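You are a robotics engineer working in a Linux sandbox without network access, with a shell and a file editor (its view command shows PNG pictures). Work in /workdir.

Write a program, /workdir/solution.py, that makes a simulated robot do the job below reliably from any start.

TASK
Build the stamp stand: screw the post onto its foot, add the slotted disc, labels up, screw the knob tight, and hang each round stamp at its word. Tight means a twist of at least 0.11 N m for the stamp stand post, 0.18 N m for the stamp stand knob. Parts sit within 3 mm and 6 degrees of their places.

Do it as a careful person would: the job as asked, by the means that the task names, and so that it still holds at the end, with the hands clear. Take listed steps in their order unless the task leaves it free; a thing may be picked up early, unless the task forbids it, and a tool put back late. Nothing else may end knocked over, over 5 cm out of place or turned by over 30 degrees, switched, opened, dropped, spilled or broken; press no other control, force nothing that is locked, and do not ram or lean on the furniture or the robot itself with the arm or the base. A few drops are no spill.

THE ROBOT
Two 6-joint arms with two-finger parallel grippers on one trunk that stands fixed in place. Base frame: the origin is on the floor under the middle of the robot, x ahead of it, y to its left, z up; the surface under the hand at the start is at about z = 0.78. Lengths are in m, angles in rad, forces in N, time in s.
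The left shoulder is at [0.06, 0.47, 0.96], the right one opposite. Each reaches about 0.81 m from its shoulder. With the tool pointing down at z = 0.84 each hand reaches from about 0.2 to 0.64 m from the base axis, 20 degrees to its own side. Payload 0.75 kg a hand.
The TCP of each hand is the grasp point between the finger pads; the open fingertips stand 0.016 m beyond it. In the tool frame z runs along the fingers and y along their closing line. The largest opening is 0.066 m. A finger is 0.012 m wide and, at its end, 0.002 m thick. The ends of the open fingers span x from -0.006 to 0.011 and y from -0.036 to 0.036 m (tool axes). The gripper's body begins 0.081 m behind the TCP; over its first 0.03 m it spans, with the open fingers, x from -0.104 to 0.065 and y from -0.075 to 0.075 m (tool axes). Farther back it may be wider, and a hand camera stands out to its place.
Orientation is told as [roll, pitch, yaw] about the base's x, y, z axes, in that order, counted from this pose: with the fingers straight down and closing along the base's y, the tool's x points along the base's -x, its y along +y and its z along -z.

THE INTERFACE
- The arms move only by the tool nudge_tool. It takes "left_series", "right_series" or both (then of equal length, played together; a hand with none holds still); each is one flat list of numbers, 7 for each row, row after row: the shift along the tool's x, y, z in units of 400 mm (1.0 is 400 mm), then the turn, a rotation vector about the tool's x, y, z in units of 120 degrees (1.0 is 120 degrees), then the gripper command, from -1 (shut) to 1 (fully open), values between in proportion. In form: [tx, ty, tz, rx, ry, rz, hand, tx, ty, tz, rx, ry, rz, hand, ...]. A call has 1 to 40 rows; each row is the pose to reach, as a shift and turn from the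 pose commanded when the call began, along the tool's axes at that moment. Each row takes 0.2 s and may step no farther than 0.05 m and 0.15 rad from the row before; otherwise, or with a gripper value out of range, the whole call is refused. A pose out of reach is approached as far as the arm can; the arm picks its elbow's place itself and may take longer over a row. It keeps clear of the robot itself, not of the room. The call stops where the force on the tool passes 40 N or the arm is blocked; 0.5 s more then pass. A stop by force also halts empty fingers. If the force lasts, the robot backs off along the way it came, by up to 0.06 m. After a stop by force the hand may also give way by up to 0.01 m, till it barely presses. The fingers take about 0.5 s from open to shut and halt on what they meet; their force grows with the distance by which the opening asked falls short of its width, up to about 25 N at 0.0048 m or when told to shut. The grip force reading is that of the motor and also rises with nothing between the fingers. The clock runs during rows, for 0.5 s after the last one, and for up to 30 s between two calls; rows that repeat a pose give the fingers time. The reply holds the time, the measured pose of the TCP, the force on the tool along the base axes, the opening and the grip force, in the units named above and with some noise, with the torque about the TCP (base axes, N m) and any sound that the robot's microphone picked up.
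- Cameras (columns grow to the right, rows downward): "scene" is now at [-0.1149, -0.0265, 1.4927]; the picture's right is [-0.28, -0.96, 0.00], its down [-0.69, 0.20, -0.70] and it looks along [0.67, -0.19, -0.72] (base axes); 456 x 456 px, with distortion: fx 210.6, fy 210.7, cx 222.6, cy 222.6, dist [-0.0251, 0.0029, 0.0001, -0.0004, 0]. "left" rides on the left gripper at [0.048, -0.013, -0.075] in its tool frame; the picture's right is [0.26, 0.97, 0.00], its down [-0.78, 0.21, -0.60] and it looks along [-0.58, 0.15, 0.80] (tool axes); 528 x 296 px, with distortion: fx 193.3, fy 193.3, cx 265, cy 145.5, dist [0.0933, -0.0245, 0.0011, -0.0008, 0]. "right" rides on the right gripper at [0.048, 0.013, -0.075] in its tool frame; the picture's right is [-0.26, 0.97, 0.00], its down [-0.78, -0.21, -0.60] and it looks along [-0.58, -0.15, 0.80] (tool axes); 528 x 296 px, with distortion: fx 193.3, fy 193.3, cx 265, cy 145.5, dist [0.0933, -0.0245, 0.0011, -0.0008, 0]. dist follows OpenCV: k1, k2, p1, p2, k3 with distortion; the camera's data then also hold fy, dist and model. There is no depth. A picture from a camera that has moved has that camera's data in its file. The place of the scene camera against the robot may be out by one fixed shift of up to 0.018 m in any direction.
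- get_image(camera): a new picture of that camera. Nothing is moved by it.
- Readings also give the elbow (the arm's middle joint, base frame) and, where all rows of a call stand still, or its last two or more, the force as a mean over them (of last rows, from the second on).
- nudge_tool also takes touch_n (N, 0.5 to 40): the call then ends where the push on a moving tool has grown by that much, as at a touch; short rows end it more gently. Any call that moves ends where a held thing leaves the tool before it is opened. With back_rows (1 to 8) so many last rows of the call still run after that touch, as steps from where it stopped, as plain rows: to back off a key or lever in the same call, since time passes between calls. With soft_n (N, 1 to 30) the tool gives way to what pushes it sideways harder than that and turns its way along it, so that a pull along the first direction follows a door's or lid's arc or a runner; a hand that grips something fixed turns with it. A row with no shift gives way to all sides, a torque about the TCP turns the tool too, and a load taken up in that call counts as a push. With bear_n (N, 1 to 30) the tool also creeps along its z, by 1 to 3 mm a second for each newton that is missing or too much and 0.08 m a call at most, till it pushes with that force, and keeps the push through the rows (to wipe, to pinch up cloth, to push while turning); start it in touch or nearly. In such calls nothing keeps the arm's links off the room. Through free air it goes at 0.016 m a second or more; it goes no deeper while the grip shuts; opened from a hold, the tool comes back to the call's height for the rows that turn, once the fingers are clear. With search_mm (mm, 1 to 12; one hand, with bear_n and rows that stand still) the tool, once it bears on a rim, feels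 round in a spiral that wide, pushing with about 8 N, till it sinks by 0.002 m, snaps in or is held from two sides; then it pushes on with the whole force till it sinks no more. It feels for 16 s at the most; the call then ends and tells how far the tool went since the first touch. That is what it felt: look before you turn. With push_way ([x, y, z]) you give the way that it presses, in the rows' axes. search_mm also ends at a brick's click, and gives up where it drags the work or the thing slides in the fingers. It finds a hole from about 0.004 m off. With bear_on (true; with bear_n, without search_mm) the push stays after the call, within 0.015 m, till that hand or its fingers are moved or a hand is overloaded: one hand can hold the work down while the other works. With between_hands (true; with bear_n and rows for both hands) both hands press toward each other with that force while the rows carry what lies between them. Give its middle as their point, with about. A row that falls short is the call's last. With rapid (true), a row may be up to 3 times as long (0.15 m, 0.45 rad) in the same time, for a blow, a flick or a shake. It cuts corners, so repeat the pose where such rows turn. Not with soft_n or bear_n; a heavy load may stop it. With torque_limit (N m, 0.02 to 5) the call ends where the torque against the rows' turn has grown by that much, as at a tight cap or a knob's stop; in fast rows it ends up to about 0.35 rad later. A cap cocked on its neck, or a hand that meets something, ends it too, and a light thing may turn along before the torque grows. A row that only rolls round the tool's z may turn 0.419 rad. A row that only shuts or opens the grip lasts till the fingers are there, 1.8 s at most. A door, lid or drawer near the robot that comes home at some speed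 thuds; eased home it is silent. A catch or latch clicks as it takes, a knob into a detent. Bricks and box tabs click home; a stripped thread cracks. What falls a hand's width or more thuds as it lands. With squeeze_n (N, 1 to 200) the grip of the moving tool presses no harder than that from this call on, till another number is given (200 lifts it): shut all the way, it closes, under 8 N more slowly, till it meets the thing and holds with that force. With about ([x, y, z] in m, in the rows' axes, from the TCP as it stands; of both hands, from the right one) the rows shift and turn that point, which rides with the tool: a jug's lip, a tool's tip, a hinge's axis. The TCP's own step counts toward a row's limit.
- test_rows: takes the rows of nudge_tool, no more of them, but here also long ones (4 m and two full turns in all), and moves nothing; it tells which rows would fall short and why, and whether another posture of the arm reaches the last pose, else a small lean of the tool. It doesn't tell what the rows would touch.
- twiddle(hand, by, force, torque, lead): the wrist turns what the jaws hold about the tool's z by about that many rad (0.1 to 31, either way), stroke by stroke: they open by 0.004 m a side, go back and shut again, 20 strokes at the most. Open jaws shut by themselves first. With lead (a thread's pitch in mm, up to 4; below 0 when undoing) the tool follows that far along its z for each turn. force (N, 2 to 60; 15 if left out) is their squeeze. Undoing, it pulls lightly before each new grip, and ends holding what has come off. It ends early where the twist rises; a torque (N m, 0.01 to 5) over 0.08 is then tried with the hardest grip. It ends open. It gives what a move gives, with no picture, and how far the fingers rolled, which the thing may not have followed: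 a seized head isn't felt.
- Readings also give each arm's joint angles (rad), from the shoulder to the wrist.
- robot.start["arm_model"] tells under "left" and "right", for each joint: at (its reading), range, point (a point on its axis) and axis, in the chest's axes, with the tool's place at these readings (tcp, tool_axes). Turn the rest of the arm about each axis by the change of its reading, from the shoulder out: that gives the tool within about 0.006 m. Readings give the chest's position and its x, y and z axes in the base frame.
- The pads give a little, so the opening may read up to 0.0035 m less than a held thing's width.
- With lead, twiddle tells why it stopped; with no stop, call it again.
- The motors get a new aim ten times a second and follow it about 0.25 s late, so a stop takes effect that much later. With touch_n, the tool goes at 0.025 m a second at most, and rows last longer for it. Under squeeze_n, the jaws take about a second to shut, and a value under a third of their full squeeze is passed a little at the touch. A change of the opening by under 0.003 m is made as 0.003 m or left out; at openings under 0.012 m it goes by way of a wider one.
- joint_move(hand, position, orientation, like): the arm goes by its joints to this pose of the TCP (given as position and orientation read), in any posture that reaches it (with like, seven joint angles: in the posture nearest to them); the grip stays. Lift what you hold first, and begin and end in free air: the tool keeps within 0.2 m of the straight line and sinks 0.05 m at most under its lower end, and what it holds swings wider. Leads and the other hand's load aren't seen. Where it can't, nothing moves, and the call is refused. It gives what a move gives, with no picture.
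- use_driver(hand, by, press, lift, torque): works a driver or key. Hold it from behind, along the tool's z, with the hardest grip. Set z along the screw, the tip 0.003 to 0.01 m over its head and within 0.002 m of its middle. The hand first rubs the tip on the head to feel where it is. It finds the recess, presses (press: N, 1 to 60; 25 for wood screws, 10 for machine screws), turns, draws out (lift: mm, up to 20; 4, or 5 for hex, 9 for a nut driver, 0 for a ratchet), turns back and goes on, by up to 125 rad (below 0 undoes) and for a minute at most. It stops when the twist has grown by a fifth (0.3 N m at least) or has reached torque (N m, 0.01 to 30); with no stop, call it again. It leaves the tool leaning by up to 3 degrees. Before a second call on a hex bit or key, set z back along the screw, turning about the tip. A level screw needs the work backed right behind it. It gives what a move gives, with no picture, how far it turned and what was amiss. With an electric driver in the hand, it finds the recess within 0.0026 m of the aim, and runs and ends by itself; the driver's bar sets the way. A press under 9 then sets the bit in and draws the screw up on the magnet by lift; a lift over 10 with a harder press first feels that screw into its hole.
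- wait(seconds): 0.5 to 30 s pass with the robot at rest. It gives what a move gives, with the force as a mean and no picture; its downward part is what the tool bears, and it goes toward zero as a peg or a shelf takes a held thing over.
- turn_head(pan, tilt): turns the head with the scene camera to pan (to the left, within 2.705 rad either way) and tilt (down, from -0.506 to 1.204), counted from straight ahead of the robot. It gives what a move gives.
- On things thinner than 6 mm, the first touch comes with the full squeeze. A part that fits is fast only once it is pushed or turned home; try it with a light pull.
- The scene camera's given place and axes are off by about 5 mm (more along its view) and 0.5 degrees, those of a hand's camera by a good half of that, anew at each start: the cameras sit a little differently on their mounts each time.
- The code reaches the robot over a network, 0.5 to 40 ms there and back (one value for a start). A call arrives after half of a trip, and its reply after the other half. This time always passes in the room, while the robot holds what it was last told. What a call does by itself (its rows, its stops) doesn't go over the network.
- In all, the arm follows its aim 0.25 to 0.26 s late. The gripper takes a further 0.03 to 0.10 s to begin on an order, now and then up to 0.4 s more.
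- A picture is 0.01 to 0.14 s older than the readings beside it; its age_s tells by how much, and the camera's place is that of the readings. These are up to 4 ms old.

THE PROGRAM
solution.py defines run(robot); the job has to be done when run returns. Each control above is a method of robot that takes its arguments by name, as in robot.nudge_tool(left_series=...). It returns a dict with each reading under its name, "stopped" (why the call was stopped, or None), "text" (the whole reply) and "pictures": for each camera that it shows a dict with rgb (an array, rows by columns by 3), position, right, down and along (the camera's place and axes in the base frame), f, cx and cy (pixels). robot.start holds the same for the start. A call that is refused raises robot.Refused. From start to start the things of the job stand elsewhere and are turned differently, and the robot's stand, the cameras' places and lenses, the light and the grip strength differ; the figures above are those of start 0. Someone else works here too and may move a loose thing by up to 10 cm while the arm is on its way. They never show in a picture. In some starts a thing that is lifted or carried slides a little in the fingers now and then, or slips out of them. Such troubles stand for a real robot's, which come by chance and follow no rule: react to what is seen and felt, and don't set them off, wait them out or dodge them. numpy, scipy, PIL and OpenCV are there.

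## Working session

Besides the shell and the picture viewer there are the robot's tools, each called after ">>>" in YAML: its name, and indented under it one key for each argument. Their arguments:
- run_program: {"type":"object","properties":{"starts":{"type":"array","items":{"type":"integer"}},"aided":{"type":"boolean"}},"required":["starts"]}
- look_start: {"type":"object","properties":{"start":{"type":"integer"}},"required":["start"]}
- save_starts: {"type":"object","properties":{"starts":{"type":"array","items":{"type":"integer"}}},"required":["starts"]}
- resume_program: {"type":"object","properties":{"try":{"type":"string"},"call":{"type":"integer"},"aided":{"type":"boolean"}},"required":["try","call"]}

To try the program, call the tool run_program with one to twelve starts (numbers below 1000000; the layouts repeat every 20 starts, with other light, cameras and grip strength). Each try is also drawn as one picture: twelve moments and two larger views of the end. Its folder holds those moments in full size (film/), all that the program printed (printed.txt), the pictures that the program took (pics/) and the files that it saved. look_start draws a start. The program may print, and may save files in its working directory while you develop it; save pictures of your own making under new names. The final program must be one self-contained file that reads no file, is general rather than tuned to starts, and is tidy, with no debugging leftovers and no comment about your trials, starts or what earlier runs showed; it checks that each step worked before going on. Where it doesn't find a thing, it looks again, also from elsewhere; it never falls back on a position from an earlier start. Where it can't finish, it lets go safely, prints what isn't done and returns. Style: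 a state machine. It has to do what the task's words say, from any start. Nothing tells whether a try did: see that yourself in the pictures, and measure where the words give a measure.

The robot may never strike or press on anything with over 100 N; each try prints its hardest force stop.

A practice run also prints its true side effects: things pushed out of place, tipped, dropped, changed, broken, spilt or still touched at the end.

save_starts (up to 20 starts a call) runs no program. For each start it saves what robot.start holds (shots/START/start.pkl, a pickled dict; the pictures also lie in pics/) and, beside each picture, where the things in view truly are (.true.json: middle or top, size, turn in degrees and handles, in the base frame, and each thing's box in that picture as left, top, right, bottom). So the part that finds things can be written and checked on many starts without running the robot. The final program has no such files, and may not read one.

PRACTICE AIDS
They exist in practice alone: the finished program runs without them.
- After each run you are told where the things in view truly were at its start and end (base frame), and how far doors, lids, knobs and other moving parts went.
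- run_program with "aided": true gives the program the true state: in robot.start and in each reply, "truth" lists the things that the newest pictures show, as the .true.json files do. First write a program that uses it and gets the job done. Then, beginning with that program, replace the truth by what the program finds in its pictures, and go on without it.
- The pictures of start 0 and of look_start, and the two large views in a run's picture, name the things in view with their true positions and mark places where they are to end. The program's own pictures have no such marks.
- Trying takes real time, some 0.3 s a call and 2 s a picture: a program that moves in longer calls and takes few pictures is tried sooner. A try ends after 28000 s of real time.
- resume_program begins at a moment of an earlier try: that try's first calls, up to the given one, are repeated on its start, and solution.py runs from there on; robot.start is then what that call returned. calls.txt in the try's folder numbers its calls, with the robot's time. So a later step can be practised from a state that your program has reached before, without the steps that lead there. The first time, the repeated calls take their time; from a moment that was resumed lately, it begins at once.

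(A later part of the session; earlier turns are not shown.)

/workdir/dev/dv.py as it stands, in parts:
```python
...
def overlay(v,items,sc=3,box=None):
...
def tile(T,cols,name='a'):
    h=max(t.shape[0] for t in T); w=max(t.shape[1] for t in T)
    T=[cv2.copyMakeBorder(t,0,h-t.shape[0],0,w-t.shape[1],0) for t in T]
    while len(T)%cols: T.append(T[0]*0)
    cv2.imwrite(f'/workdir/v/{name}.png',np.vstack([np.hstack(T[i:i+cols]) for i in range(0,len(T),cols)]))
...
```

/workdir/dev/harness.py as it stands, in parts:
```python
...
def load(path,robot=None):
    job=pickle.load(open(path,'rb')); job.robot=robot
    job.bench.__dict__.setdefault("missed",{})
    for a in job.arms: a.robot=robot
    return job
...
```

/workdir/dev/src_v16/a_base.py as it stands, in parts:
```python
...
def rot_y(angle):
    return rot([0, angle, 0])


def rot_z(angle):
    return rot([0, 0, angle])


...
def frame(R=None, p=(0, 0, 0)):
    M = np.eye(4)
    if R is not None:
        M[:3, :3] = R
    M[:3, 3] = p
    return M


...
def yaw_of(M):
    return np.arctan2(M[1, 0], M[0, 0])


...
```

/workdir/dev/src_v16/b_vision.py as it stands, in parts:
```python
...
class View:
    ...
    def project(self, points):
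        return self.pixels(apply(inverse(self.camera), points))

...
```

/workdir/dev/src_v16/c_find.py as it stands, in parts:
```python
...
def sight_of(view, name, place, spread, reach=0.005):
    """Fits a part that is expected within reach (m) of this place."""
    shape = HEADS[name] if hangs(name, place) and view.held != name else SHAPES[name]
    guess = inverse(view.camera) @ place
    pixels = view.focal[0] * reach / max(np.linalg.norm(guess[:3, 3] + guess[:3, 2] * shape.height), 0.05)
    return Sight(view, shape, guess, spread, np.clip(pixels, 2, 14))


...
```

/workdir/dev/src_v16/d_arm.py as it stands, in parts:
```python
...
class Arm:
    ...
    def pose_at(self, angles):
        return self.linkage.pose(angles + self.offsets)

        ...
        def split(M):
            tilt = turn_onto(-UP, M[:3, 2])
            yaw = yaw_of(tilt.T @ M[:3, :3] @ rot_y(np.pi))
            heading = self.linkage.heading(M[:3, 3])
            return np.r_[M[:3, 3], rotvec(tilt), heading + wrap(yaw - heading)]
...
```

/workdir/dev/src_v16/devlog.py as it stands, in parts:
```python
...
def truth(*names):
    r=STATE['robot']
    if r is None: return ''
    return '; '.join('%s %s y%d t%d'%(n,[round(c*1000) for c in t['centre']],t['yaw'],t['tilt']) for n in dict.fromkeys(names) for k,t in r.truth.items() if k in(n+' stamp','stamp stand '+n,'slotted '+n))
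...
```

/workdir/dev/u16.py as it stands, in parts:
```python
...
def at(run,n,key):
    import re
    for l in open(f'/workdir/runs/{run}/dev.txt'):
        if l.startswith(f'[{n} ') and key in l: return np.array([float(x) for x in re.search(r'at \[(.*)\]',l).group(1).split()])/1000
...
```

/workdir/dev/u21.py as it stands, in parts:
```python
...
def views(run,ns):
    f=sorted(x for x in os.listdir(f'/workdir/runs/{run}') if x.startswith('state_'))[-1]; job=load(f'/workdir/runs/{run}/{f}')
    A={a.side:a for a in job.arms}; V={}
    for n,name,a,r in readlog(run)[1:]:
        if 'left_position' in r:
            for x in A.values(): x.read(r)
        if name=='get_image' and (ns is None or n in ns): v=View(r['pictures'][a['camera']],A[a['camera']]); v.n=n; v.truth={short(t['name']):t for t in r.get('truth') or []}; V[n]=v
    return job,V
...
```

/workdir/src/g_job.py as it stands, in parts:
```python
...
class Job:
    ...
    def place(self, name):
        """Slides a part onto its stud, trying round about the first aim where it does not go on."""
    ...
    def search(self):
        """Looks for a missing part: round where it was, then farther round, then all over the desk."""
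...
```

```bash
cd /workdir; cat src/c_find.py src/e_room.py
```

```text
from b_vision import *  # BUILD
# ---------------------------------------------------------------- calibration

ROUGH = [0.015, 0.015, 0.012, 0.05, 0.05, 0.1]       # spreads of a standing part, arm not calibrated
UPRIGHT = [0.006, 0.006, 0.0004, 0.003, 0.003, 0.1]  # the same, arm calibrated
LYING = [0.001, 0.005, 0.005, 0.1, 0.01, 0.01]       # of a lying part, whose x axis points down


class Calibration:
    """Joint offsets, arm bases and camera mounts that make all sights of standing parts agree."""
    ARM_SPREAD = np.array([0.025] * 6 + [0.006] * 3 + [0.005, 0.005, 0.001] + [0.004] * 3 + [0.005] * 3)
    PART_SPREAD = np.array([1, 1, 1e-5, 1e-5, 1e-5, 1])

    def __init__(self, arms):
        self.arms = arms
        self.places = {}
        self.records = []

    def add(self, key, sight):
        """key names a part that has not moved between its sights; None stands for the fingers."""
        if key is not None and key not in self.places:
            self.places[key] = standing(sight.place[:2, 3], yaw=yaw_of(sight.place))
        slack = 0.0005 if key is None else 0.0002 + 0.0015 * np.linalg.norm(sight.pose[:3, 3])
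        soften = np.linalg.inv(np.eye(6) + sight.weight * np.array([slack] * 3 + [0.002] * 3) ** 2)
        weight = soften @ sight.weight
        values, vectors = np.linalg.eigh((weight + weight.T) / 2)
        scale = np.sqrt(np.maximum(values, 0) + 1.0)
        self.records.append((key, sight.view.arm, sight.view.angles, sight.pose,
                             scale[:, None] * vectors.T, vectors.T @ soften @ sight.pull / scale))

    def forget_parts(self):
        self.places = {}
        self.records = [record for record in self.records if record[0] is None]

    def solve(self, tolerances=(1000, 200, 40, 12, 12, 12)):
        size = len(self.ARM_SPREAD)
        first = {arm: size * k for k, arm in enumerate(self.arms)}
        first.update({key: size * len(self.arms) + 6 * k for k, key in enumerate(self.places)})
        prior = 1 / np.r_[np.tile(self.ARM_SPREAD, len(self.arms)), np.tile(self.PART_SPREAD, len(self.places))] ** 2
        for tolerance in tolerances:
            H = np.diag(prior)
            g = prior * np.r_[np.concatenate([arm.errors for arm in self.arms]), np.zeros(6 * len(self.places))]
            for key, arm, angles, pose, scale, rest in self.records:
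                misfit, J = self.linearise(key, arm, angles, pose)
                columns = first[arm] + np.arange(size)
                if key is not None:
                    J, columns = np.hstack([J, np.eye(6)]), np.r_[columns, first[key] + np.arange(6)]
                error, J = scale @ misfit + rest, scale @ J
                w = 1 / (1 + error @ error / tolerance)
                H[np.ix_(columns, columns)] += w * J.T @ J
                g[columns] += w * J.T @ error
            step = -np.linalg.solve(H, g)
            for arm in self.arms:
                arm.set_errors(arm.errors + step[first[arm]:][:size])
            for key in self.places:
                self.places[key] = self.places[key] @ nudge(step[first[key]:][:6] * [1, 1, 0, 0, 0, 1])

    def linearise(self, key, arm, angles, pose):
        """How far the predicted frame lies from the fitted one, and its slope by the arm's errors."""
        tool, axes, points = arm.linkage.chain(angles + arm.offsets)
        camera = tool @ arm.mount
        place = tool if key is None else self.places[key]
        motions = [np.hstack([np.cross(axes, place[:3, 3] - points), axes])]
        for M in (arm.linkage.base, camera):
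            own = M[:3, :3].T
            motions += [np.hstack([own, 0 * own]), np.hstack([np.cross(own, place[:3, 3] - M[:3, 3]), own])]
        motions = np.vstack(motions)
        if key is None:
            motions[:12] = 0
        J = -np.hstack([motions[:, :3] @ place[:3, :3], motions[:, 3:] @ place[:3, :3]]).T
        return between(pose, inverse(camera) @ place), J


# ---------------------------------------------------------------- finding parts

class Plan:
    """A level grid over the desk, onto which pictures are laid out."""
    CELL = 0.002

    def __init__(self, low=(0.14, -0.82), high=(0.66, 0.42)):
        self.low = np.array(low)
        x, y = (np.arange(a, b, self.CELL) for a, b in zip(low, high))
        self.xy = np.stack(np.meshgrid(x, y, indexing="ij"), -1)
        self.height, self.laid = None, {}

    def cell(self, xy):
        return tuple(np.clip(np.round((xy - self.low) / self.CELL).astype(int), 0, np.array(self.xy.shape[:2]) - 1))

    def lay(self, view, paint, z):
        """The paint's likeness at this height, and where the view shows that place from above."""
        if z != self.height:
            self.height, self.laid = z, {}
        if view not in self.laid:
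            eye = view.camera[:3, 3]
            uv = view.project(np.dstack([self.xy, np.full(self.xy.shape[:2], z)])).astype(np.float32)
            steep = np.linalg.norm(self.xy - eye[:2], axis=2) < 1.15 * (eye[2] - z)
            self.laid[view] = uv, view.sample(view.clear, uv) * steep
        uv, shown = self.laid[view]
        return view.sample(view.likeness(paint), uv) * shown, shown

    def mean_over(self, image, reach, shape):
        """The image's mean over a shape laid round each cell; shape(x, y) tells which offsets are in it."""
        cells = int(np.ceil(reach / self.CELL))
        kernel = shape(*np.mgrid[-cells:cells + 1, -cells:cells + 1] * self.CELL).astype(np.float32)
        return cv2.filter2D(image, -1, kernel / kernel.sum(), borderType=cv2.BORDER_CONSTANT)

    def ring(self, image, inner, outer):
        return self.mean_over(image, outer, lambda x, y: (np.hypot(x, y) >= inner) & (np.hypot(x, y) <= outer))

    def bars(self, image, azimuth, radius, length):
        """How much each place looks like the middle of a lying cylinder."""
        def outside(x, y):
            along, across = x * np.cos(azimuth) + y * np.sin(azimuth), y * np.cos(azimuth) - x * np.sin(azimuth)
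            return np.maximum(abs(along) - length / 2, abs(across) - radius)
        reach = np.hypot(length / 2 + 0.008, radius + 0.008)
        return (self.mean_over(image, reach, lambda x, y: outside(x, y) < -0.001)
                - self.mean_over(image, reach, lambda x, y: abs(outside(x, y) - 0.0055) < 0.0025))

    def patches(self, view, paint, z, radius):
        """How much each place looks like a round patch of the paint, and whether it shows."""
        like, shown = self.lay(view, paint, z)
        bands = ((0.25 * radius, 0.92 * radius), (1.1 * radius + 0.002, 1.2 * radius + 0.005))
        cover = [self.ring(shown, *band) for band in bands]
        inside, around = (self.ring(like, *band) / np.maximum(share, 0.3) for band, share in zip(bands, cover))
        shows = (cover[0] > (0.6 if radius > 0.03 else 0.9)) & (cover[1] > 0.4)
        return np.maximum(inside - around, 0) * shows, shows

    def near(self, xy, radius):
        return np.linalg.norm(self.xy - xy, axis=2) < radius


# The round face by which each part is found: its paint, height and radius.
FACES = {"disc": ("plate", 0.004, 0.084), "foot": ("black", 0.01, 0.056),
         **{word: (word, 0.069, 0.011) for word in WORDS},
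         "post": ("steel", 0.084, 0.01), "knob": ("black", 0.018, 0.015)}
CONVINCING, CERTAIN = 0.42, 0.65  # the merit from which a part counts as found, and as past doubt


def likeliest(*options):
    return max(options, key=lambda option: option[0])


def slot_angle(view, place):
    """The turn of a disc lying about at this place, up to the slots' spacing."""
    angles = np.arange(180) * np.pi / 90
    points = np.linspace(0.03, 0.078, 13)[:, None, None] * spokes(angles)[0] + UP * Disc.PLATE
    uv = view.project(points + place[:3, 3])
    plate, shown = view.sample(view.likeness("plate"), uv), view.sample(view.clear, uv)
    gaps = (np.average(plate, weights=shown + 1e-9) - plate) * shown
    return np.angle((gaps * np.exp(10j * angles)).sum()) / 10


def sight_of(view, name, place, spread, reach=0.005):
    """Fits a part that is expected within reach (m) of this place."""
    shape = HEADS[name] if hangs(name, place) and view.held != name else SHAPES[name]
    guess = inverse(view.camera) @ place
    pixels = view.focal[0] * reach / max(np.linalg.norm(guess[:3, 3] + guess[:3, 2] * shape.height), 0.05)
    return Sight(view, shape, guess, spread, np.clip(pixels, 2, 14))


def best_sight(view, name, places, spread, reach, best=None):
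    """The best fit of a part from these guesses, the likeliest first; a disc is also tried turned."""
    turns = np.array([0, 1, -1, 2, -2, 3, -3, 4, -4, 5]) * np.pi / 50 if name == "disc" else [0]
    for place, turn in itertools.product(places, turns):
        if best and best.outline > 0.92:
            break
        sight = sight_of(view, name, place @ frame(rot_z(turn)), spread, reach)
        if not best or sight.outline > best.outline + 0.06 and sight.count > 0.7 * best.count:
            best = sight
    return best


def confirm(name, views, place, spread, reach=0.005):
    """How well the views agree that the part is about at this place (0 to 1), and just where it is."""
    sights = [sight_of(view, name, place, spread, reach) for view in views]
    sights = [sight for sight in sights if sight.count and sight.shown > 0.75]
    if not sights:
        return 0.0, place
    best = max(sights, key=lambda sight: sight.merit)
    return sum(sight.merit for sight in sights) / (len(sights) + 0.3), best.place


def find(name, views, plan, taken=(), slack=0.004, base=DESK_Z):
    """The best place for a standing part: its merit (0 to 1), its place and its sights.

    taken lists circles (middle, radius) where it is not; slack is how far the views may disagree."""
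    paint, height, radius = FACES[name]
    maps = [plan.patches(view, paint, base + height, radius) for view in views]
    size = 2 * int(slack / plan.CELL) + 1
    votes = sum(cv2.blur(cv2.dilate(score, np.ones((size, size))), (size, size)) * shows for score, shows in maps)
    votes = votes / (sum(shows * 1.0 for _, shows in maps) + 0.5)
    for middle, extent in taken:
        votes[plan.near(middle, extent)] = 0
    best = (0.0, None, [])
    for _ in range(4):
        peak = np.unravel_index(votes.argmax(), votes.shape)
        if votes[peak] < max(0.1, 0.45 * best[0]):
            break
        around = plan.near(plan.xy[peak], 1.5 * slack + 0.002)
        merits, sights = [], []
        for view, (score, shows) in zip(views, maps):
            if shows[peak]:
                cell = np.unravel_index((score * around).argmax(), score.shape)
                place = standing(plan.xy[cell], base)
                if name == "disc":
                    place = standing(plan.xy[cell], base, slot_angle(view, place))
                sight = None
                if score[cell] > 0.05:
                    sight = sight_of(view, name, place, ROUGH if slack > 0.01 else UPRIGHT, 0.004 + radius / 12)
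                merits.append(sight.merit * min(1.0, 0.5 + score[cell]) if sight else 0.0)
                if sight and sight.convincing:
                    sights.append(sight)
        merit = sum(merits) / (len(merits) + 0.3)
        if sights and merit > best[0]:
            middle = np.median([sight.place[:2, 3] for sight in sights], axis=0)
            lead = max(sights, key=lambda sight: sight.support * sight.count).place
            best = (merit, standing(middle, base, yaw_of(lead)), sights)
        votes[plan.near(plan.xy[peak], radius + slack + 0.01)] = 0
    return best


def find_all(names, views, slack):
    """The place and the sights of each of these parts that shows."""
    plan, found, taken = Plan(), {}, []
    for name in names:
        merit, place, sights = find(name, views, plan, taken, slack)
        log("find", name, round(merit, 2), len(sights))  # BUILD
        if merit > CONVINCING:
            if name == "disc":
                align_slots(sights, place)
            found[name] = place, sights
            taken.append((place[:2, 3], SHAPES[name].radius + 0.008))
    return found


def find_lying(name, views, plan, taken):
    """The best place for a stamp, post or knob that lies on its side: its merit and its place."""
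    solids = SHAPES[name].solids
    radius, bottom, top = solids[-1] if name in WORDS else solids[0]
    slope = np.arctan2(solids[0][0] - radius, top - solids[0][2])
    laid = [plan.lay(view, FACES[name][0], DESK_Z + radius) for view in views]
    like = sum(like for like, _ in laid) / (sum(shown for _, shown in laid) + 0.3)
    free = ~np.any([plan.near(middle, extent) for middle, extent in taken], axis=0)
    best = (0.0, None)
    for azimuth in np.arange(48) * np.pi / 24:
        votes = plan.bars(like, azimuth, radius, top - bottom) * free
        for _ in range(3):
            peak = np.unravel_index(votes.argmax(), votes.shape)
            share = min(1.0, 0.5 + votes[peak])
            if share < max(0.7, best[0]):
                break
            middle = frame(rot_z(azimuth) @ rot_y(np.pi / 2 + slope), [*plan.xy[peak], DESK_Z + radius])
            showing = sorted((view for view, (_, shown) in zip(views, laid) if shown[peak] > 0.99),
                             key=lambda view: np.linalg.norm(view.camera[:3, 3] - middle[:3, 3]))
            for along in (top + bottom) / 2 + (top - bottom) * np.array([0, -0.1, 0.1]):
                merit, place = confirm(name, showing[:3], middle @ frame(None, -along * UP), LYING, 0.004)
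                best = likeliest(best, (merit * share, place))
            votes[plan.near(plan.xy[peak], top - bottom)] = 0
    return best


def find_loose(name, views, plan, taken):
    """The best place for a part that stands or lies on the desk: its merit and its place."""
    best = find(name, views, plan, taken)[:2]
    return best if best[0] > CERTAIN or name == "disc" else likeliest(best, find_lying(name, views, plan, taken))


def label_colours(sights):
    """How much each of the disc's ten labels looks like each word's paint."""
    likeness, weight = np.zeros((10, len(WORDS))), np.full((10, 1), 1e-6)
    near, far, wide = Disc.LABEL
    x, y = np.meshgrid(np.linspace(near + 0.002, far - 0.002, 12), np.linspace(0.0015 - wide, wide - 0.0015, 5))
    patch = np.stack([x.ravel(), y.ravel(), np.full(x.size, Disc.PLATE)], 1)
    for sight in sights:
        view = sight.view
        uv = view.pixels(apply(sight.pose, np.array([patch @ rot_z(k * np.pi / 5).T for k in range(10)])))
        shown = view.sample(view.clear, uv) / np.linalg.norm(sight.pose[:3, 3]) ** 2
        likeness += np.stack([(view.sample(view.likeness(word), uv) * shown).sum(1) for word in WORDS], 1)
        weight += shown.sum(1)[:, None]
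    return likeness / weight


def align_slots(sights, place):
    """Numbers the slots of each sight of the disc as they are numbered at this place."""
    for sight in sights:
        turn = rot_z(np.round(between(sight.place, place)[5] / (np.pi / 5)) * np.pi / 5)
        change = np.kron(np.eye(2), turn)
        sight.pose = sight.pose @ frame(turn)
        sight.weight, sight.pull = change.T @ sight.weight @ change, change.T @ sight.pull
from d_arm import *  # BUILD
# ---------------------------------------------------------------- planning

ROOMY, SNUG = 0.012, 0.003  # clearance that is ample, and the least that will do
HOVER = 0.04                # how far from a part the hand stops to look
# Where each part is gripped: the fingertips' height on it, and its width there.
GRIPS = {word: (0.054, 0.0212) for word in WORDS}
GRIPS.update(post=(0.064, 0.02), knob=(0.003, 0.03), disc=(0.0065, 0.026))
LEANS = np.radians([0, 12, 22, -12, 32, -22, 42])
RIGHTING_LEANS = np.radians([42, -42, 52, -52, 62, -62, 72])  # for standing up a part that lies
YAWS = np.radians(np.arange(-150, 151, 15))  # counted from the arm's heading
HAND_BOXES = (((-25, -77, -110), (25, 77, -75)), ((41, -29, -110), (69, 29, -67)),
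              ((-106, -30, -140), (-30, 30, -85)), ((-40, -40, -200), (40, 40, -140)))


def gape(name):
    """The opening with which the fingers go round a part."""
    return GRIPS[name][1] + 0.011


def hand_balls(opening):
    """The hand as balls (x, y, z, radius) in the tool's frame."""
    fingers, balls = Fingers(opening), []
    for side in (-1, 1):
        for back in np.array([0, 5, 10, 16, 23, 31, 40, 50, 60, 72, 85]) / 1000:
            corners = np.array([fingers.corner(side, *which, back) for which in ((0, 0), (0, 1), (1, 1), (1, 0))])
            balls += [(*point, 0.04 * back) for point in (*corners, *(corners + np.roll(corners, 1, 0)) / 2)]
    for low, high in HAND_BOXES:
        grid = np.meshgrid(*(np.linspace(a, b, (b - a) // 22 + 2) / 1000 for a, b in zip(low, high)))
        balls += [(*point, 0.008) for point in np.stack(grid, -1).reshape(-1, 3)]
    return np.array(balls)


def part_balls(name, hold):
    """A held part as balls in the tool's frame."""
    points = np.vstack(hoops(name, 0.02))
    return np.c_[apply(hold, points), np.zeros(len(points))]


def grasp(name, place, yaw, lean, off_axis=0.003):
    """The tool's pose for gripping an upright part; the pads' middle lies off the tool's axis."""
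    turned = tool_pose((0, 0, 0), yaw, lean)
    pad = np.array([off_axis, 0, Fingers.TIP - 0.005])
    lowest = min(apply(turned, Fingers(0).corner(1, near, 0, 0))[2] for near in (0, 1))
    return shifted(turned, place[:3, 3] + np.r_[-apply(turned, pad)[:2], GRIPS[name][0] - lowest])


def lean_cost(lean):
    return 1.5 * abs(lean) + 3 * lean ** 2 + 0.2 * (lean < 0)


def upright_hand(pose, hold, place):
    """The pose, corrected so that the held part stands upright at the place."""
    R = turn_onto((pose @ hold)[:3, 2], UP) @ pose[:3, :3]
    return frame(R, place[:3, 3] - R @ hold[:3, 3])


def backed_off(pose, distance=HOVER):
    return shifted(pose, -distance * pose[:3, 2])


def cheapest(*options):
    return min(options, key=lambda option: option[0])


class Goal:
    """A place for a part, with the shifts (m) from which it is brought there.

    touching names the parts that it is to touch; facing is the yaw from which the camera sees best."""

    def __init__(self, place, shifts=(), touching=(), facing=None):
        self.place, self.shifts, self.touching, self.facing = place, shifts, touching, facing

    def way(self, pose):
        return [shifted(pose, shift) for shift in self.shifts] + [pose] if self.shifts else [backed_off(pose), pose]


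class Room:
    """Where the parts are, and how far a hand keeps from them and from the rest of the desk."""
    # Things that are not part of the job stand behind it: how far behind, and how high at most.
    BEHIND = ((0.025, 0.075), (0.075, 0.19), (0.14, 1.0))

    def __init__(self):
        self.places = {}
        self.back = 0.0

    def put(self, name, place):
        self.places[name] = place
        self.back = max(self.back, place[0, 3] + SHAPES[name].radius)

    def footprints(self, but):
        return [footprint(name, place) for name, place in self.places.items() if name != but]

    def ceiling(self):
        """A height that clears all parts."""
        tops = [place[2, 3] + SHAPES[name].height for name, place in self.places.items()]
        return max(tops + [DESK_Z + SHAPES["post"].height]) + 0.022

    def trespass(self, points, radii):
        """How far these balls reach into the space where other things may stand."""
        return max(0, *((np.minimum(points[:, 0] - self.back - behind, DESK_Z + height - points[:, 2]) + radii).max()
                        for behind, height in self.BEHIND))

    def clearance(self, points, radii, ignoring=()):
        """How far these balls keep from the desk and the parts."""
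        low = points[:, 2] < self.ceiling()
        points, radii = points[low], radii[low]
        gaps = [(points[:, 2] - DESK_Z - radii)[radii > 0.001].min(initial=ROOMY)]
        for name, place in self.places.items():
            shape = SHAPES[name]
            if name in ignoring or not len(points):
                continue
            local = apply(inverse(place), points)
            radial, z = np.hypot(local[:, 0], local[:, 1]), local[:, 2]
            if radial.min() < shape.radius + 2 * ROOMY:
                for radius, bottom, top in shape.solids:
                    beside, beyond = radial - radius, np.maximum(bottom - z, z - top)
                    outside = np.hypot(np.maximum(beside, 0), np.maximum(beyond, 0))
                    gaps.append((outside + np.minimum(np.maximum(beside, beyond), 0) - radii).min())
        return min(gaps + [ROOMY])

    def aloft(self, pose, balls):
        """The pose raised until these balls clear all parts."""
        lowest = (apply(pose, balls[:, :3])[:, 2] - balls[:, 3]).min()
        return shifted(pose, max(self.ceiling() - lowest, 0) * UP)

    def way_cost(self, arm, way, balls, ignoring):
        """The cost of coming down to the first of these poses and going on through them."""
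        top = self.aloft(way[0], balls)
        if not all(map(arm.reaches, way)) or not arm.bends_to(arm.drawn_in(top)):
            return np.inf
        poses = [arm.drawn_in(blend(a, b, share)) for a, b in zip([top, *way], way) for share in (0.25, 0.5, 0.75, 1)]
        points, radii = np.vstack([apply(pose, balls[:, :3]) for pose in poses]), np.tile(balls[:, 3], len(poses))
        gap = self.clearance(points, radii, ignoring)
        return np.inf if gap < SNUG else 6 * (1 - gap / ROOMY) ** 2 + 100 * self.trespass(points, radii)

    def best_yaw(self, arm, name, goal, lean):
        """The cheapest turn of the hand round the part's axis at this goal: the cost and the tool's pose."""
        if lies(goal.place):
            options = [(0.0, goal.place @ grasp(name, frame(), np.pi * (lean < 0), lean))]
        else:
            yaws, costs = arm.linkage.heading(goal.place[:3, 3]) + YAWS, 0.1 * abs(YAWS)
            if goal.facing is not None:
                costs = costs + 0.25 * wrap(yaws - goal.facing) ** 2
            options = ((cost, grasp(name, goal.place, yaw, lean)) for cost, yaw in sorted(zip(costs, yaws)))
        hand, best = hand_balls(gape(name)), (np.inf, None)
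        for cost, pose in options:
            if cost >= best[0]:
                break
            if arm.reaches(pose):
                balls = np.vstack([hand, part_balls(name, inverse(pose) @ goal.place)])
                cost += self.way_cost(arm, goal.way(pose), balls, (name, *goal.touching))
                best = cheapest(best, (cost, pose))
        return best

    def best_grasp(self, arm, name, *goals, limit=np.inf):
        """The cheapest grasp that suits all these goals: the cost and the tool's pose at each."""
        best = (limit, None)
        for lean in LEANS:
            cost, poses = lean_cost(lean), []
            for goal in goals:
                if cost < best[0]:
                    more, pose = self.best_yaw(arm, name, goal, lean)
                    cost, poses = cost + more, [*poses, pose]
            best = cheapest(best, (cost, poses))
        return best if best[1] else (np.inf, None)
```

```bash
cd /workdir; cat src/devlog.py dev/harness.py dev/full.py dev/dv.py dev/u21.py dev/sum.py; ls dev; ls runs | tail -30
```

```text
"dev only"
import numpy as np
STATE={'f':None,'robot':None}
def log(*a):
    if STATE['f'] is None: return
    out=[]
    for i,x in enumerate(a):
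        if hasattr(x,'support'):
            from a_base import between
            out.append('sup %.2f/%.2f n %d'%(x.support,x.outline,x.count)); 
            if i+1<len(a) and np.shape(a[i+1])==(4,4): out.append('d '+str((between(a[i+1],x.place)*1000).round(1))+' at '+str((x.place[:3,3]*1000).round(1))); break
        elif isinstance(x,float): out.append('%.4g'%x)
        else: out.append(str(x))
    r=STATE['robot']; print('[%d %.0f]'%(r.n,r.t) if r else '',*out,file=STATE['f'],flush=True)
def truth(*names):
    r=STATE['robot']
    if r is None: return ''
    return '; '.join('%s %s y%d t%d'%(n,[round(c*1000) for c in t['centre']],t['yaw'],t['tilt']) for n in dict.fromkeys(names) for k,t in r.truth.items() if k in(n+' stamp','stamp stand '+n,'slotted '+n))
def checkpoint(job):
    if STATE['f'] is None: return
    import harness; log('==',job.state.name); harness.save(job,job.state.name)
"dev only: records replies, saves the job's state at each step, resumes"
import sys,pickle,os,time,traceback; sys.path.insert(0,'/workdir/src')
import numpy as np
np.set_printoptions(precision=2,suppress=True,linewidth=200)
class Rec:
    def __init__(s,robot,n=0):
        s._r=robot; s.start=robot.start; s.Refused=robot.Refused; s.n=n; s.f=open('log.pkl','wb'); pickle.dump((n,'start',{},robot.start),s.f); s.t=0; s.truth={}
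    def __getattr__(s,name):
        if name.startswith('_'): raise AttributeError(name)
        def call(**k):
            r=getattr(s._r,name)(**k); s.n+=1; s.t=r.get('time_s',s.t)
            for t in r.get('truth') or []: s.truth[t['name']]=t
            pickle.dump((s.n,name,k,r),s.f); s.f.flush()
            return r
        return call
    def __reduce__(s): return (int,(0,))
def readlog(run):
    out=[]
    with open(f'/workdir/runs/{run}/log.pkl','rb') as f:
        while True:
            try: out.append(pickle.load(f))
            except EOFError: return out
def save(job,tag):
    pickle.dump(job,open(f'state_{job.robot.n:04d}_{tag}.pkl','wb'))
def load(path,robot=None):
    job=pickle.load(open(path,'rb')); job.robot=robot
    job.bench.__dict__.setdefault("missed",{})
    for a in job.arms: a.robot=robot
    return job
def resume(robot,run,n):
    import devlog,glob
    robot=Rec(robot,n); devlog.STATE.update(f=open('dev.txt','w'),robot=robot)
    job=load(glob.glob(f'/workdir/runs/{run}/state_{n:04d}_*.pkl')[0],robot)
    return robot,job
def tr(robot,*names):
    return '; '.join('%s %s y%s t%s'%(n,t['centre'],t['yaw'],t['tilt']) for n in names for k,t in robot.truth.items() if n in k)
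import sys; sys.path.insert(0,'/workdir/dev')
from harness import *
import devlog
from g_job import *
def run(robot):
    robot=Rec(robot); devlog.STATE.update(f=open('dev.txt','w'),robot=robot)
    job=Job(robot)
    try: job.run()
    except Exception: print(traceback.format_exc()[-600:])
"dev helpers"
import sys,pickle,json,glob,os; sys.path.insert(0,'/workdir/src')
from b_vision import *
np.set_printoptions(precision=2,suppress=True,linewidth=200)
class FakeArm:
    def __init__(s,start,side):
        s.side=side; s.link=Linkage([.06,.47*(1 if side=='left' else -1),.96]); s.offsets=np.zeros(6); s.light=None
        p=start['pictures'][side]; R=np.array([p['right'],p['down'],p['along']]).T; u,_,v=np.linalg.svd(R)
        s.mount=inverse(read_pose(start,side))@frame(u@v,p['position']); s.mount0=s.mount.copy(); s.update(start)
    def update(s,r): s.angles=s.link.angles(read_pose(r,s.side)); s.opening=r[s.side+'_opening']
    def pose_at(s,q): return s.link.pose(q+s.offsets)
def overlay(v,items,sc=3,box=None):
    im=cv2.resize(v.rgb.clip(0,255).astype(np.uint8)[...,::-1],None,fx=sc,fy=sc,interpolation=cv2.INTER_CUBIC)
    for s in items:
        if not s.count: continue
        uv=v.pixels(apply(s.pose,s.points))
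        for u,h in zip(uv,s.hits): cv2.circle(im,tuple(np.round(((u+.5)*sc-.5)*16).astype(int)),int(5*sc+3),(0,255,0) if h>.5 else (0,255,255) if h>0 else (0,0,255),-1,cv2.LINE_AA,4)
    if box is not None:
        x0,y0,x1,y1=[int(b*sc) for b in box]; im=cv2.copyMakeBorder(im,900,900,900,900,0)[y0+900:y1+900,x0+900:x1+900]
    return im
def tile(T,cols,name='a'):
    h=max(t.shape[0] for t in T); w=max(t.shape[1] for t in T)
    T=[cv2.copyMakeBorder(t,0,h-t.shape[0],0,w-t.shape[1],0) for t in T]
    while len(T)%cols: T.append(T[0]*0)
    cv2.imwrite(f'/workdir/v/{name}.png',np.vstack([np.hstack(T[i:i+cols]) for i in range(0,len(T),cols)]))
def oldlog(run):
    L=pickle.load(open(f'/workdir/runs/{run}/log.pkl','rb')); st=L[0][2]; arms={h:FakeArm(st,h) for h in('left','right')}; out=[]
    for i,(n,a,r,c) in enumerate(L):
        if 'left_position' in r:
            for h in arms: arms[h].update(r)
        for cam,p in r.get('pictures',{}).items():
            if cam in arms: v=View(p,arms[cam]); v.i=i; v.truth=r.get('truth'); out.append(v)
    return arms,out
from u16 import *
def views(run,ns):
    f=sorted(x for x in os.listdir(f'/workdir/runs/{run}') if x.startswith('state_'))[-1]; job=load(f'/workdir/runs/{run}/{f}')
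    A={a.side:a for a in job.arms}; V={}
    for n,name,a,r in readlog(run)[1:]:
        if 'left_position' in r:
            for x in A.values(): x.read(r)
        if name=='get_image' and (ns is None or n in ns): v=View(r['pictures'][a['camera']],A[a['camera']]); v.n=n; v.truth={short(t['name']):t for t in r.get('truth') or []}; V[n]=v
    return job,V
if __name__=='__main__':
    run='013_start9'; job,V=views(run,(153,165,171,311,387,322))
    T=[]
    s=Sight(V[153],SHAPES['disc'],inverse(V[153].camera)@standing((.3575,-.2148),.9249,np.radians(107+0)),IN_HAND,8)
    for y in range(0,36,4):
        s2=Sight(V[153],SHAPES['disc'],inverse(V[153].camera)@standing((.3595,-.2138),.9255,np.radians(y)),IN_HAND,8); print(y,s2.support,s2.place[:3,3],s2.place[:3,2],np.degrees(yaw_of(s2.place)))
        if s2.support>s.support: s=s2
    T.append(overlay(V[153],[s],2))
    for n,name,key in((165,'knob','knob'),(387,'rush','rush'),(322,'void','void')):
        p=at(run,n,key); T.append(overlay(V[n],[sight_of(V[n],name,frame(None,p),CLOSE_UP,.002)],2))
    tile([t[:460,130:930] for t in T],2)
import sys,re,glob
for d in sorted(glob.glob(f'/workdir/runs/{sys.argv[1]}_*')):
    L=open(d+'/dev.txt').read().split('\n'); out=[]; tw=[]
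    tries={n:sum(f' over {n} ' in l for l in L) for n in('post','disc','knob')}
    for l in L:
        if ' stroke ' in l and 'True' in l: tw.append('|%.2f:'%float(l.split()[6]))
        if ' tighten ' in l: tw.append('%.2f'%float(l.split()[3]))
    hung=[[float(x) for x in re.search(r'\[([^\[]*?)\] \w+ \[',l[l.index('hung'):]).group(1).split()] for l in L if ' hung ' in l and re.search(r'\[([^\[]*?)\] \w+ \[',l[l.index('hung'):])]
    print(d.split('/')[-1],list(tries.values()),' '.join(tw),'hung',len(hung),'out %.1f..%.1f'%(min(h[0] for h in hung),max(h[0] for h in hung)) if hung else '','shifts',sum(' shift ' in l for l in L),[l for l in L if 'TROUBLE' in l])
D.pkl
D2.pkl
S_007_start0.pkl
S_007_start12.pkl
S_007_start14.pkl
S_007_start7.pkl
__pycache__
an1.py
build.py
built.py
cal_005_start4.pkl
cands_1.0.pkl
cands_1.15.pkl
cmp.py
crop.py
discobs.pkl
dv.py
e1.py
e2.py
e3.py
e30.py
e31.py
e32.py
e33.py
e34.py
e35.py
e36.py
ed1.py
fit0.py
fits.py
fits_014_start14.pkl
fits_014_start15.pkl
fits_014_start22.pkl
fits_014_start25.pkl
fits_014_start31.pkl
fits_014_start6.pkl
full.py
harness.py
heads.pkl
kin.py
m1.py
m10.py
m11.py
m12.py
m13.py
m14.py
m15.py
m16.py
m2.py
m2a.txt
m2b.txt
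m3.py
m4.py
m4a.txt
m4b.txt
m5.py
m6.py
m7.py
m8.py
m9.py
mont.py
names.py
re_014_start15.txt
re_014_start22.txt
re_014_start25.txt
re_014_start31.txt
re_014_start6.txt
re_015_start52.txt
replay.py
replay2.py
src_v13
src_v14
src_v15
src_v16
sum.py
surv
t1.py
t2.py
t3.py
t4.py
t5.py
t6.py
t7.py
t8.py
t9.py
u1.py
u10.py
u11.py
u12.py
u13.py
u14.py
u15.py
u16.py
u17.py
u18.py
u19.py
u2.py
u20.py
u21.py
u22.py
u23.py
u24.py
u25.py
u26.py
u27.py
u28.py
u29.py
u3.py
u4.py
u5.py
u6.py
u7.py
u8.py
u9.py
vis0.py
012_start4
013_start14
013_start9
014_start14
014_start15
014_start22
014_start25
014_start31
014_start6
015_start14
015_start40
015_start41
015_start43
015_start44
015_start47
015_start48
015_start50
015_start52
015_start53
015_start56
015_start57
016_start14
016_start61
016_start64
016_start68
016_start73
016_start76
016_start77
016_start78
016_start79
```

```bash
cd /workdir; sed -n '/PLACE_POST/,/SCREW_POST/p' runs/016_start61/dev.txt | cut -c1-230 | head -70; cat dev/u16.py | head -30
```

```text
[46 72] == PLACE_POST
[46 72] take post 1.018 22
[48 95] locate post sup 0.81/0.83 n 77 d [  0.4   1.9  -1.3 -10.1  -2.9   0. ] at [365.1 109.4 778.7]
[50 97] locate post sup 0.83/0.83 n 77 d [ -0.2   0.2  -0.  -13.5   5.3   0. ] at [365.  109.6 778.7]
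[55 103] grip post [-0.42  0.07 -0.42 -0.16 -0.01 -1.13] post [363, 108, 838] y-92 t0
[59 112] held post sup 0.80/0.81 n 62 d [   7.2   -0.7    2.9  -17.  -118.9   -0.5] at [ 404.4 -195.2  830.5]
[59 112] locate foot sup 0.75/0.77 n 61 d [ 1.6  1.  -1.6  5.2 12.  -0.3] at [ 397.8 -198.3  778.4]
[65 120] glide 1 [-0.2   0.49  1.3 ]
[65 120] over post post [396, -200, 873] y-115 t7; foot [395, -201, 797] y-86 t0
[67 122] held post sup 0.65/0.65 n 62 d [-1.6  0.1  0.4  0.1 20.6 -0.2] at [ 400.7 -196.3  816. ]
[67 122] locate foot sup 0.88/0.90 n 49 d [-0.1 -0.2  0.2  2.4  6.6 -0.2] at [ 397.7 -198.5  778.6]
[67 122] short 7.909 [3.02 2.17 8.08] [2.3, 1.4, 8.8] post [398, -199, 873] y-115 t9; foot [395, -201, 797] y-86 t0
[69 123] held post sup 0.68/0.68 n 62 d [-1.3  0.2 -0.4  3.1 22.2 -0. ] at [ 398.1 -197.8  822.2]
[69 123] locate foot sup 0.83/0.85 n 46 d [-0.9  0.3  0.4 -0.2 -0.2 -0. ] at [ 396.8 -198.1  779. ]
[71 126] glide 0 [ 0.08 -0.11  0.33]
[71 126] over post post [396, -201, 873] y-115 t8; foot [395, -201, 797] y-86 t0
[73 128] held post sup 0.76/0.76 n 62 d [-0.9 -0.5 -0.2 -3.9 23.1 -0.2] at [ 401.7 -196.5  814.9]
[73 128] locate foot sup 0.82/0.85 n 48 d [ 0.5 -0.4 -0.4 -0.6 -0.2 -0. ] at [ 397.2 -198.6  778.6]
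[73 128] short 6.932 [4.43 2.06 7.06] [2.0, 1.5, 7.2] post [398, -199, 873] y-115 t10; foot [395, -201, 797] y-86 t0
[75 131] held post sup 0.74/0.74 n 63 d [-1.6  0.5 -0.3  6.8 24.6 -0.4] at [ 394.4 -199.   823.3]
[75 131] locate foot sup 0.90/0.92 n 46 d [-0.2  0.4  0.2  0.3 -0.5  0. ] at [ 397.  -198.2  778.8]
[77 134] glide 0 [ 0.12  0.23 -0.15]
[77 134] over post post [393, -200, 873] y-115 t8; foot [395, -201, 797] y-86 t0
[79 135] held post sup 0.81/0.81 n 63 d [-4.2 -0.3 -0.  -1.4 64.8  0.6] at [ 397.1 -196.7  814.5]
[79 135] locate foot sup 0.86/0.87 n 45 d [ 0.5  0.2 -0.4 -1.8  0.6 -0.1] at [ 397.6 -198.1  778.4]
[79 135] short 6.498 [-0.54  1.38  6.87] [-0.2, 0.5, 2.3] post [395, -198, 873] y-114 t10; foot [395, -201, 797] y-86 t0
[81 138] held post sup 0.78/0.78 n 58 d [ -8.6   0.7   0.1  15.2 137.5   0.6] at [ 391.  -204.1  823.2]
[81 138] locate foot sup 0.95/0.97 n 37 d [-0.2 -0.5  0.1 -2.9 -0.6 -0. ] at [ 397.3 -198.5  778.5]
[84 143] glide 0 [-0.22 -0.14  0.13]
[84 143] over post post [393, -203, 874] y-115 t1; foot [395, -201, 797] y-86 t0
[86 145] held post sup 0.74/0.75 n 57 d [  0.2  -0.3  -4.   -7.7 -33.    0.1] at [ 398.8 -197.8  809.2]
[86 145] locate foot sup 0.87/0.90 n 36 d [ 1.1  0.4 -0.5  2.3  9.5 -0.2] at [ 398.4 -198.2  777.9]
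[86 145] short 5.344 [0.37 0.38 1.97] [-1.0, 1.5, 0.5] post [394, -201, 872] y-114 t0; foot [395, -201, 797] y-86 t0
[88 146] held post sup 0.77/0.78 n 57 d [-1.3  0.2  3.3 12.1 80.1  0. ] at [ 396.8 -198.5  825.5]
[88 146] locate foot sup 0.94/0.96 n 27 d [-0.7 -0.   0.4  0.7  5.2 -0. ] at [ 397.7 -198.2  778.3]
[91 151] glide 0 [0.45 0.07 0.41]
[91 151] over post post [394, -201, 875] y-115 t2; foot [395, -201, 797] y-86 t0
[93 153] held post sup 0.65/0.65 n 58 d [ 0.1 -0.   0.4  2.7 -7.2 -0.1] at [ 397.5 -197.8  807. ]
[93 153] locate foot sup 0.90/0.93 n 38 d [ 1.1  0.3 -0.8 -0.5 10.9 -0.5] at [ 398.8 -198.   777.5]
[93 153] short -1.022 [-1.37  0.16  0.23] [0.9, 0.2, -3.0] post [392, -202, 866] y-115 t3; foot [395, -201, 797] y-86 t0
[95 154] held post sup 0.70/0.71 n 54 d [-4.3  0.2 -0.  -2.7 68.1 -0.5] at [ 397.6 -199.   805.6]
[95 154] TROUBLE the post has swung in the fingers
[95 154] == RECOVER
[102 166] held post sup 0.73/0.76 n 55 d [  1.4  -0.   -0.2  -0.6 -15.3  -1. ] at [356.5  91.2 809.3]
[107 171] locate post sup 0.80/0.80 n 67 d [ 1.1  0.7 -1.5 -1.4 -1.   0. ] at [364.8 110.9 778.5]
[110 176] == SEARCH
[118 196] stand by knob 0 False knob [305, 105, 789] y-85 t0
[118 196] stand by disc 0 False disc [359, -538, 790] y153 t0
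[118 196] stand by foot 0.8845597 [ 0.38 -0.21  0.78] foot [380, -213, 797] y-90 t0
[118 196] == SEARCH
[127 224] on stand post 0 post [362, 108, 838] y-92 t0
[127 224] refind post 0.707346 [[0.   0.   1.  ]
 [0.36 0.11 0.78]] post [362, 108, 838] y-92 t0
[127 224] == PLACE_POST
[127 224] take post 1.018 22
[130 235] locate post sup 0.80/0.81 n 77 d [ 0.9  1.6 -1.2 -9.4 -3.8  0. ] at [364.1 109.9 778.8]
[132 237] locate post sup 0.88/0.88 n 77 d [  0.3   0.2  -0.2 -12.6   3.    0. ] at [364.4 110.1 778.6]
[132 237] grip post [-0.39 -0.74 -0.44 -0.95  2.73 -3.58] post [362, 108, 838] y-92 t0
[136 245] held post sup 0.79/0.81 n 63 d [-0.5  0.7  0.2 10.9 14.1 -0. ] at [ 381.  -210.4  823.4]
[136 245] locate foot sup 0.82/0.83 n 44 d [ 1.1  0.8  0.7 -1.   2.9 -0. ] at [ 383.4 -211.2  778.2]
[141 252] glide 1 [ 0.33  0.42 -0.17]
[141 252] over post post [380, -214, 873] y-115 t1; foot [380, -213, 797] y-90 t0
[143 254] held post sup 0.76/0.79 n 63 d [-0.4 -0.1  0.  -2.8  2.4  0.1] at [ 383.6 -210.2  809.1]
[143 254] locate foot sup 0.84/0.87 n 45 d [-0.1  0.3  0.  -2.5  3.  -0.2] at [ 383.2 -210.9  778.2]
[143 254] short 1.647 [0.36 0.68 1.64] [0.6, 0.4, 0.4] post [381, -213, 868] y-116 t0; foot [380, -213, 797] y-90 t0
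[145 256] held post sup 0.79/0.81 n 63 d [-1.  -0.2  0.2 -3.7  7.6  0.1] at [ 383.8 -210.9  806.2]
[145 256] locate foot sup 0.85/0.87 n 45 d [ 0.7  0.  -0.1 -5.4  0.9  0. ] at [ 383.9 -210.9  778.1]
[145 256] short 4.968 [-0.17 -0.03  5.21] [-5.0, -3.4, 8.0] post [381, -213, 865] y-115 t0; foot [380, -213, 797] y-90 t0
[149 259] locate post sup 0.78/0.78 n 77 d [-1.3  0.4  1.2 -2.2  1.2 -0. ] at [ 382.6 -211.4  806.7]
[149 259] placed post [380, -213, 865] y-115 t0; foot [380, -213, 797] y-90 t0
from u11 import *
from g_job import *
def replay(run,tag='surveyed'):
    f=[x for x in sorted(os.listdir(f'/workdir/runs/{run}')) if x.endswith(tag+'.pkl')][0]; job=load(f'/workdir/runs/{run}/{f}'); n0=int(f.split('_')[1])
    A={a.side:a for a in job.arms}; V={}
    for n,name,a,r in readlog(run)[1:]:
        if 'left_position' in r:
            for x in A.values(): x.read(r)
        if name=='get_image': v=View(r['pictures'][a['camera']],A[a['camera']]); v.n=n; v.truth=r.get('truth'); V[n]=v
    return job,V
def at(run,n,key):
    import re
    for l in open(f'/workdir/runs/{run}/dev.txt'):
        if l.startswith(f'[{n} ') and key in l: return np.array([float(x) for x in re.search(r'at \[(.*)\]',l).group(1).split()])/1000
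if __name__=='__main__':
  T=[]
  for run,ns in(('008_start0',(51,66,75)),('008_start1',(51,66,74)),('008_start12',(50,57))):
    job,V=replay(run)
    for n in ns:
        p=at(run,n,'post'); s=sight_of(V[n],'post',frame(None,p),CLOSE_UP,.002); c=V[n].project(p[None]+[0,0,.082])[0]
        T.append(overlay(V[n],[s],4,(int(c[0])-32,int(c[1])-85,int(c[0])+32,int(c[1])+85)))
  tile(T,8)
```

```bash
cd /workdir; cat > dev/m17.py <<'E'
from u21 import *
run='016_start61'; job,V=views(run,(50,59,67,136))
job0=load(glob.glob(f'/workdir/runs/{run}/state_0046_*.pkl')[0])
T=[]
arm=job.arm
import re
def lg(n,key):
    for l in open(f'/workdir/runs/{run}/dev.txt'):
        if l.startswith(f'[{n} ') and key in l: return l
for n in (59,136):
    v=V[n]; p=at(run,n,'held post'); d=np.array([float(x) for x in re.search(r' d \[(.*?)\]',lg(n,'held post')).group(1).split()])/1000
    exp=frame(None,p-np.r_[d[0],d[1],d[2]]*0)
    t=v.truth['post']; print(t)
    c=v.project(p[None]+[0,0,.082])[0]
    box=(int(c[0])-45,int(c[1])-95,int(c[0])+45,int(c[1])+75)
    T.append(overlay(v,[],5,box))
    tc=np.array(t['centre'])+[.002,.002,-.058]
    for sp in (HELD,SLIPPED):
        s=sight_of(v,'post',frame(rot_z(yaw_of(arm.pose_at(v.angles)@frame(rot_y(np.pi)))),tc),sp,.002); print(s.outline,s.count,s.place[:3,3],s.place[:3,2]*1000)
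    T.append(overlay(v,[s],5,box))
tile(T,4)
E
rm -f v/a.png; cd dev; python3 m17.py
```

```text
Traceback (most recent call last):
  File "/workdir/dev/m17.py", line 3, in <module>
    job0=load(glob.glob(f'/workdir/runs/{run}/state_0046_*.pkl')[0])
              ^^^^
NameError: name 'glob' is not defined. Did you forget to import 'glob'?
```

View /workdir/v/a.png

```text
The path /workdir/v/a.png does not exist. Please provide a valid path.
```

```bash
cd /workdir; sed -i '/^job0=/d' dev/m17.py; cd dev; python3 m17.py
```

```text
{'name': 'stamp stand post', 'centre': [0.396, -0.201, 0.887], 'size': [0.02, 0.02, 0.116], 'yaw': -116.0, 'tilt': 0, 'foot_top_z': [0.829, 0.945]}
0.7673179 63 [ 0.4  -0.2   0.83] [-15.81  -7.22 999.85]
0.76765287 63 [ 0.4  -0.2   0.83] [-16.48  -7.44 999.84]
{'name': 'stamp stand post', 'centre': [0.379, -0.213, 0.883], 'size': [0.02, 0.02, 0.116], 'yaw': -115.0, 'tilt': 1, 'foot_top_z': [0.825, 0.941]}
0.7761071 62 [ 0.38 -0.21  0.82] [ 10.18  -3.54 999.94]
0.8129208 63 [ 0.38 -0.21  0.82] [ 14.68  -0.57 999.89]
```

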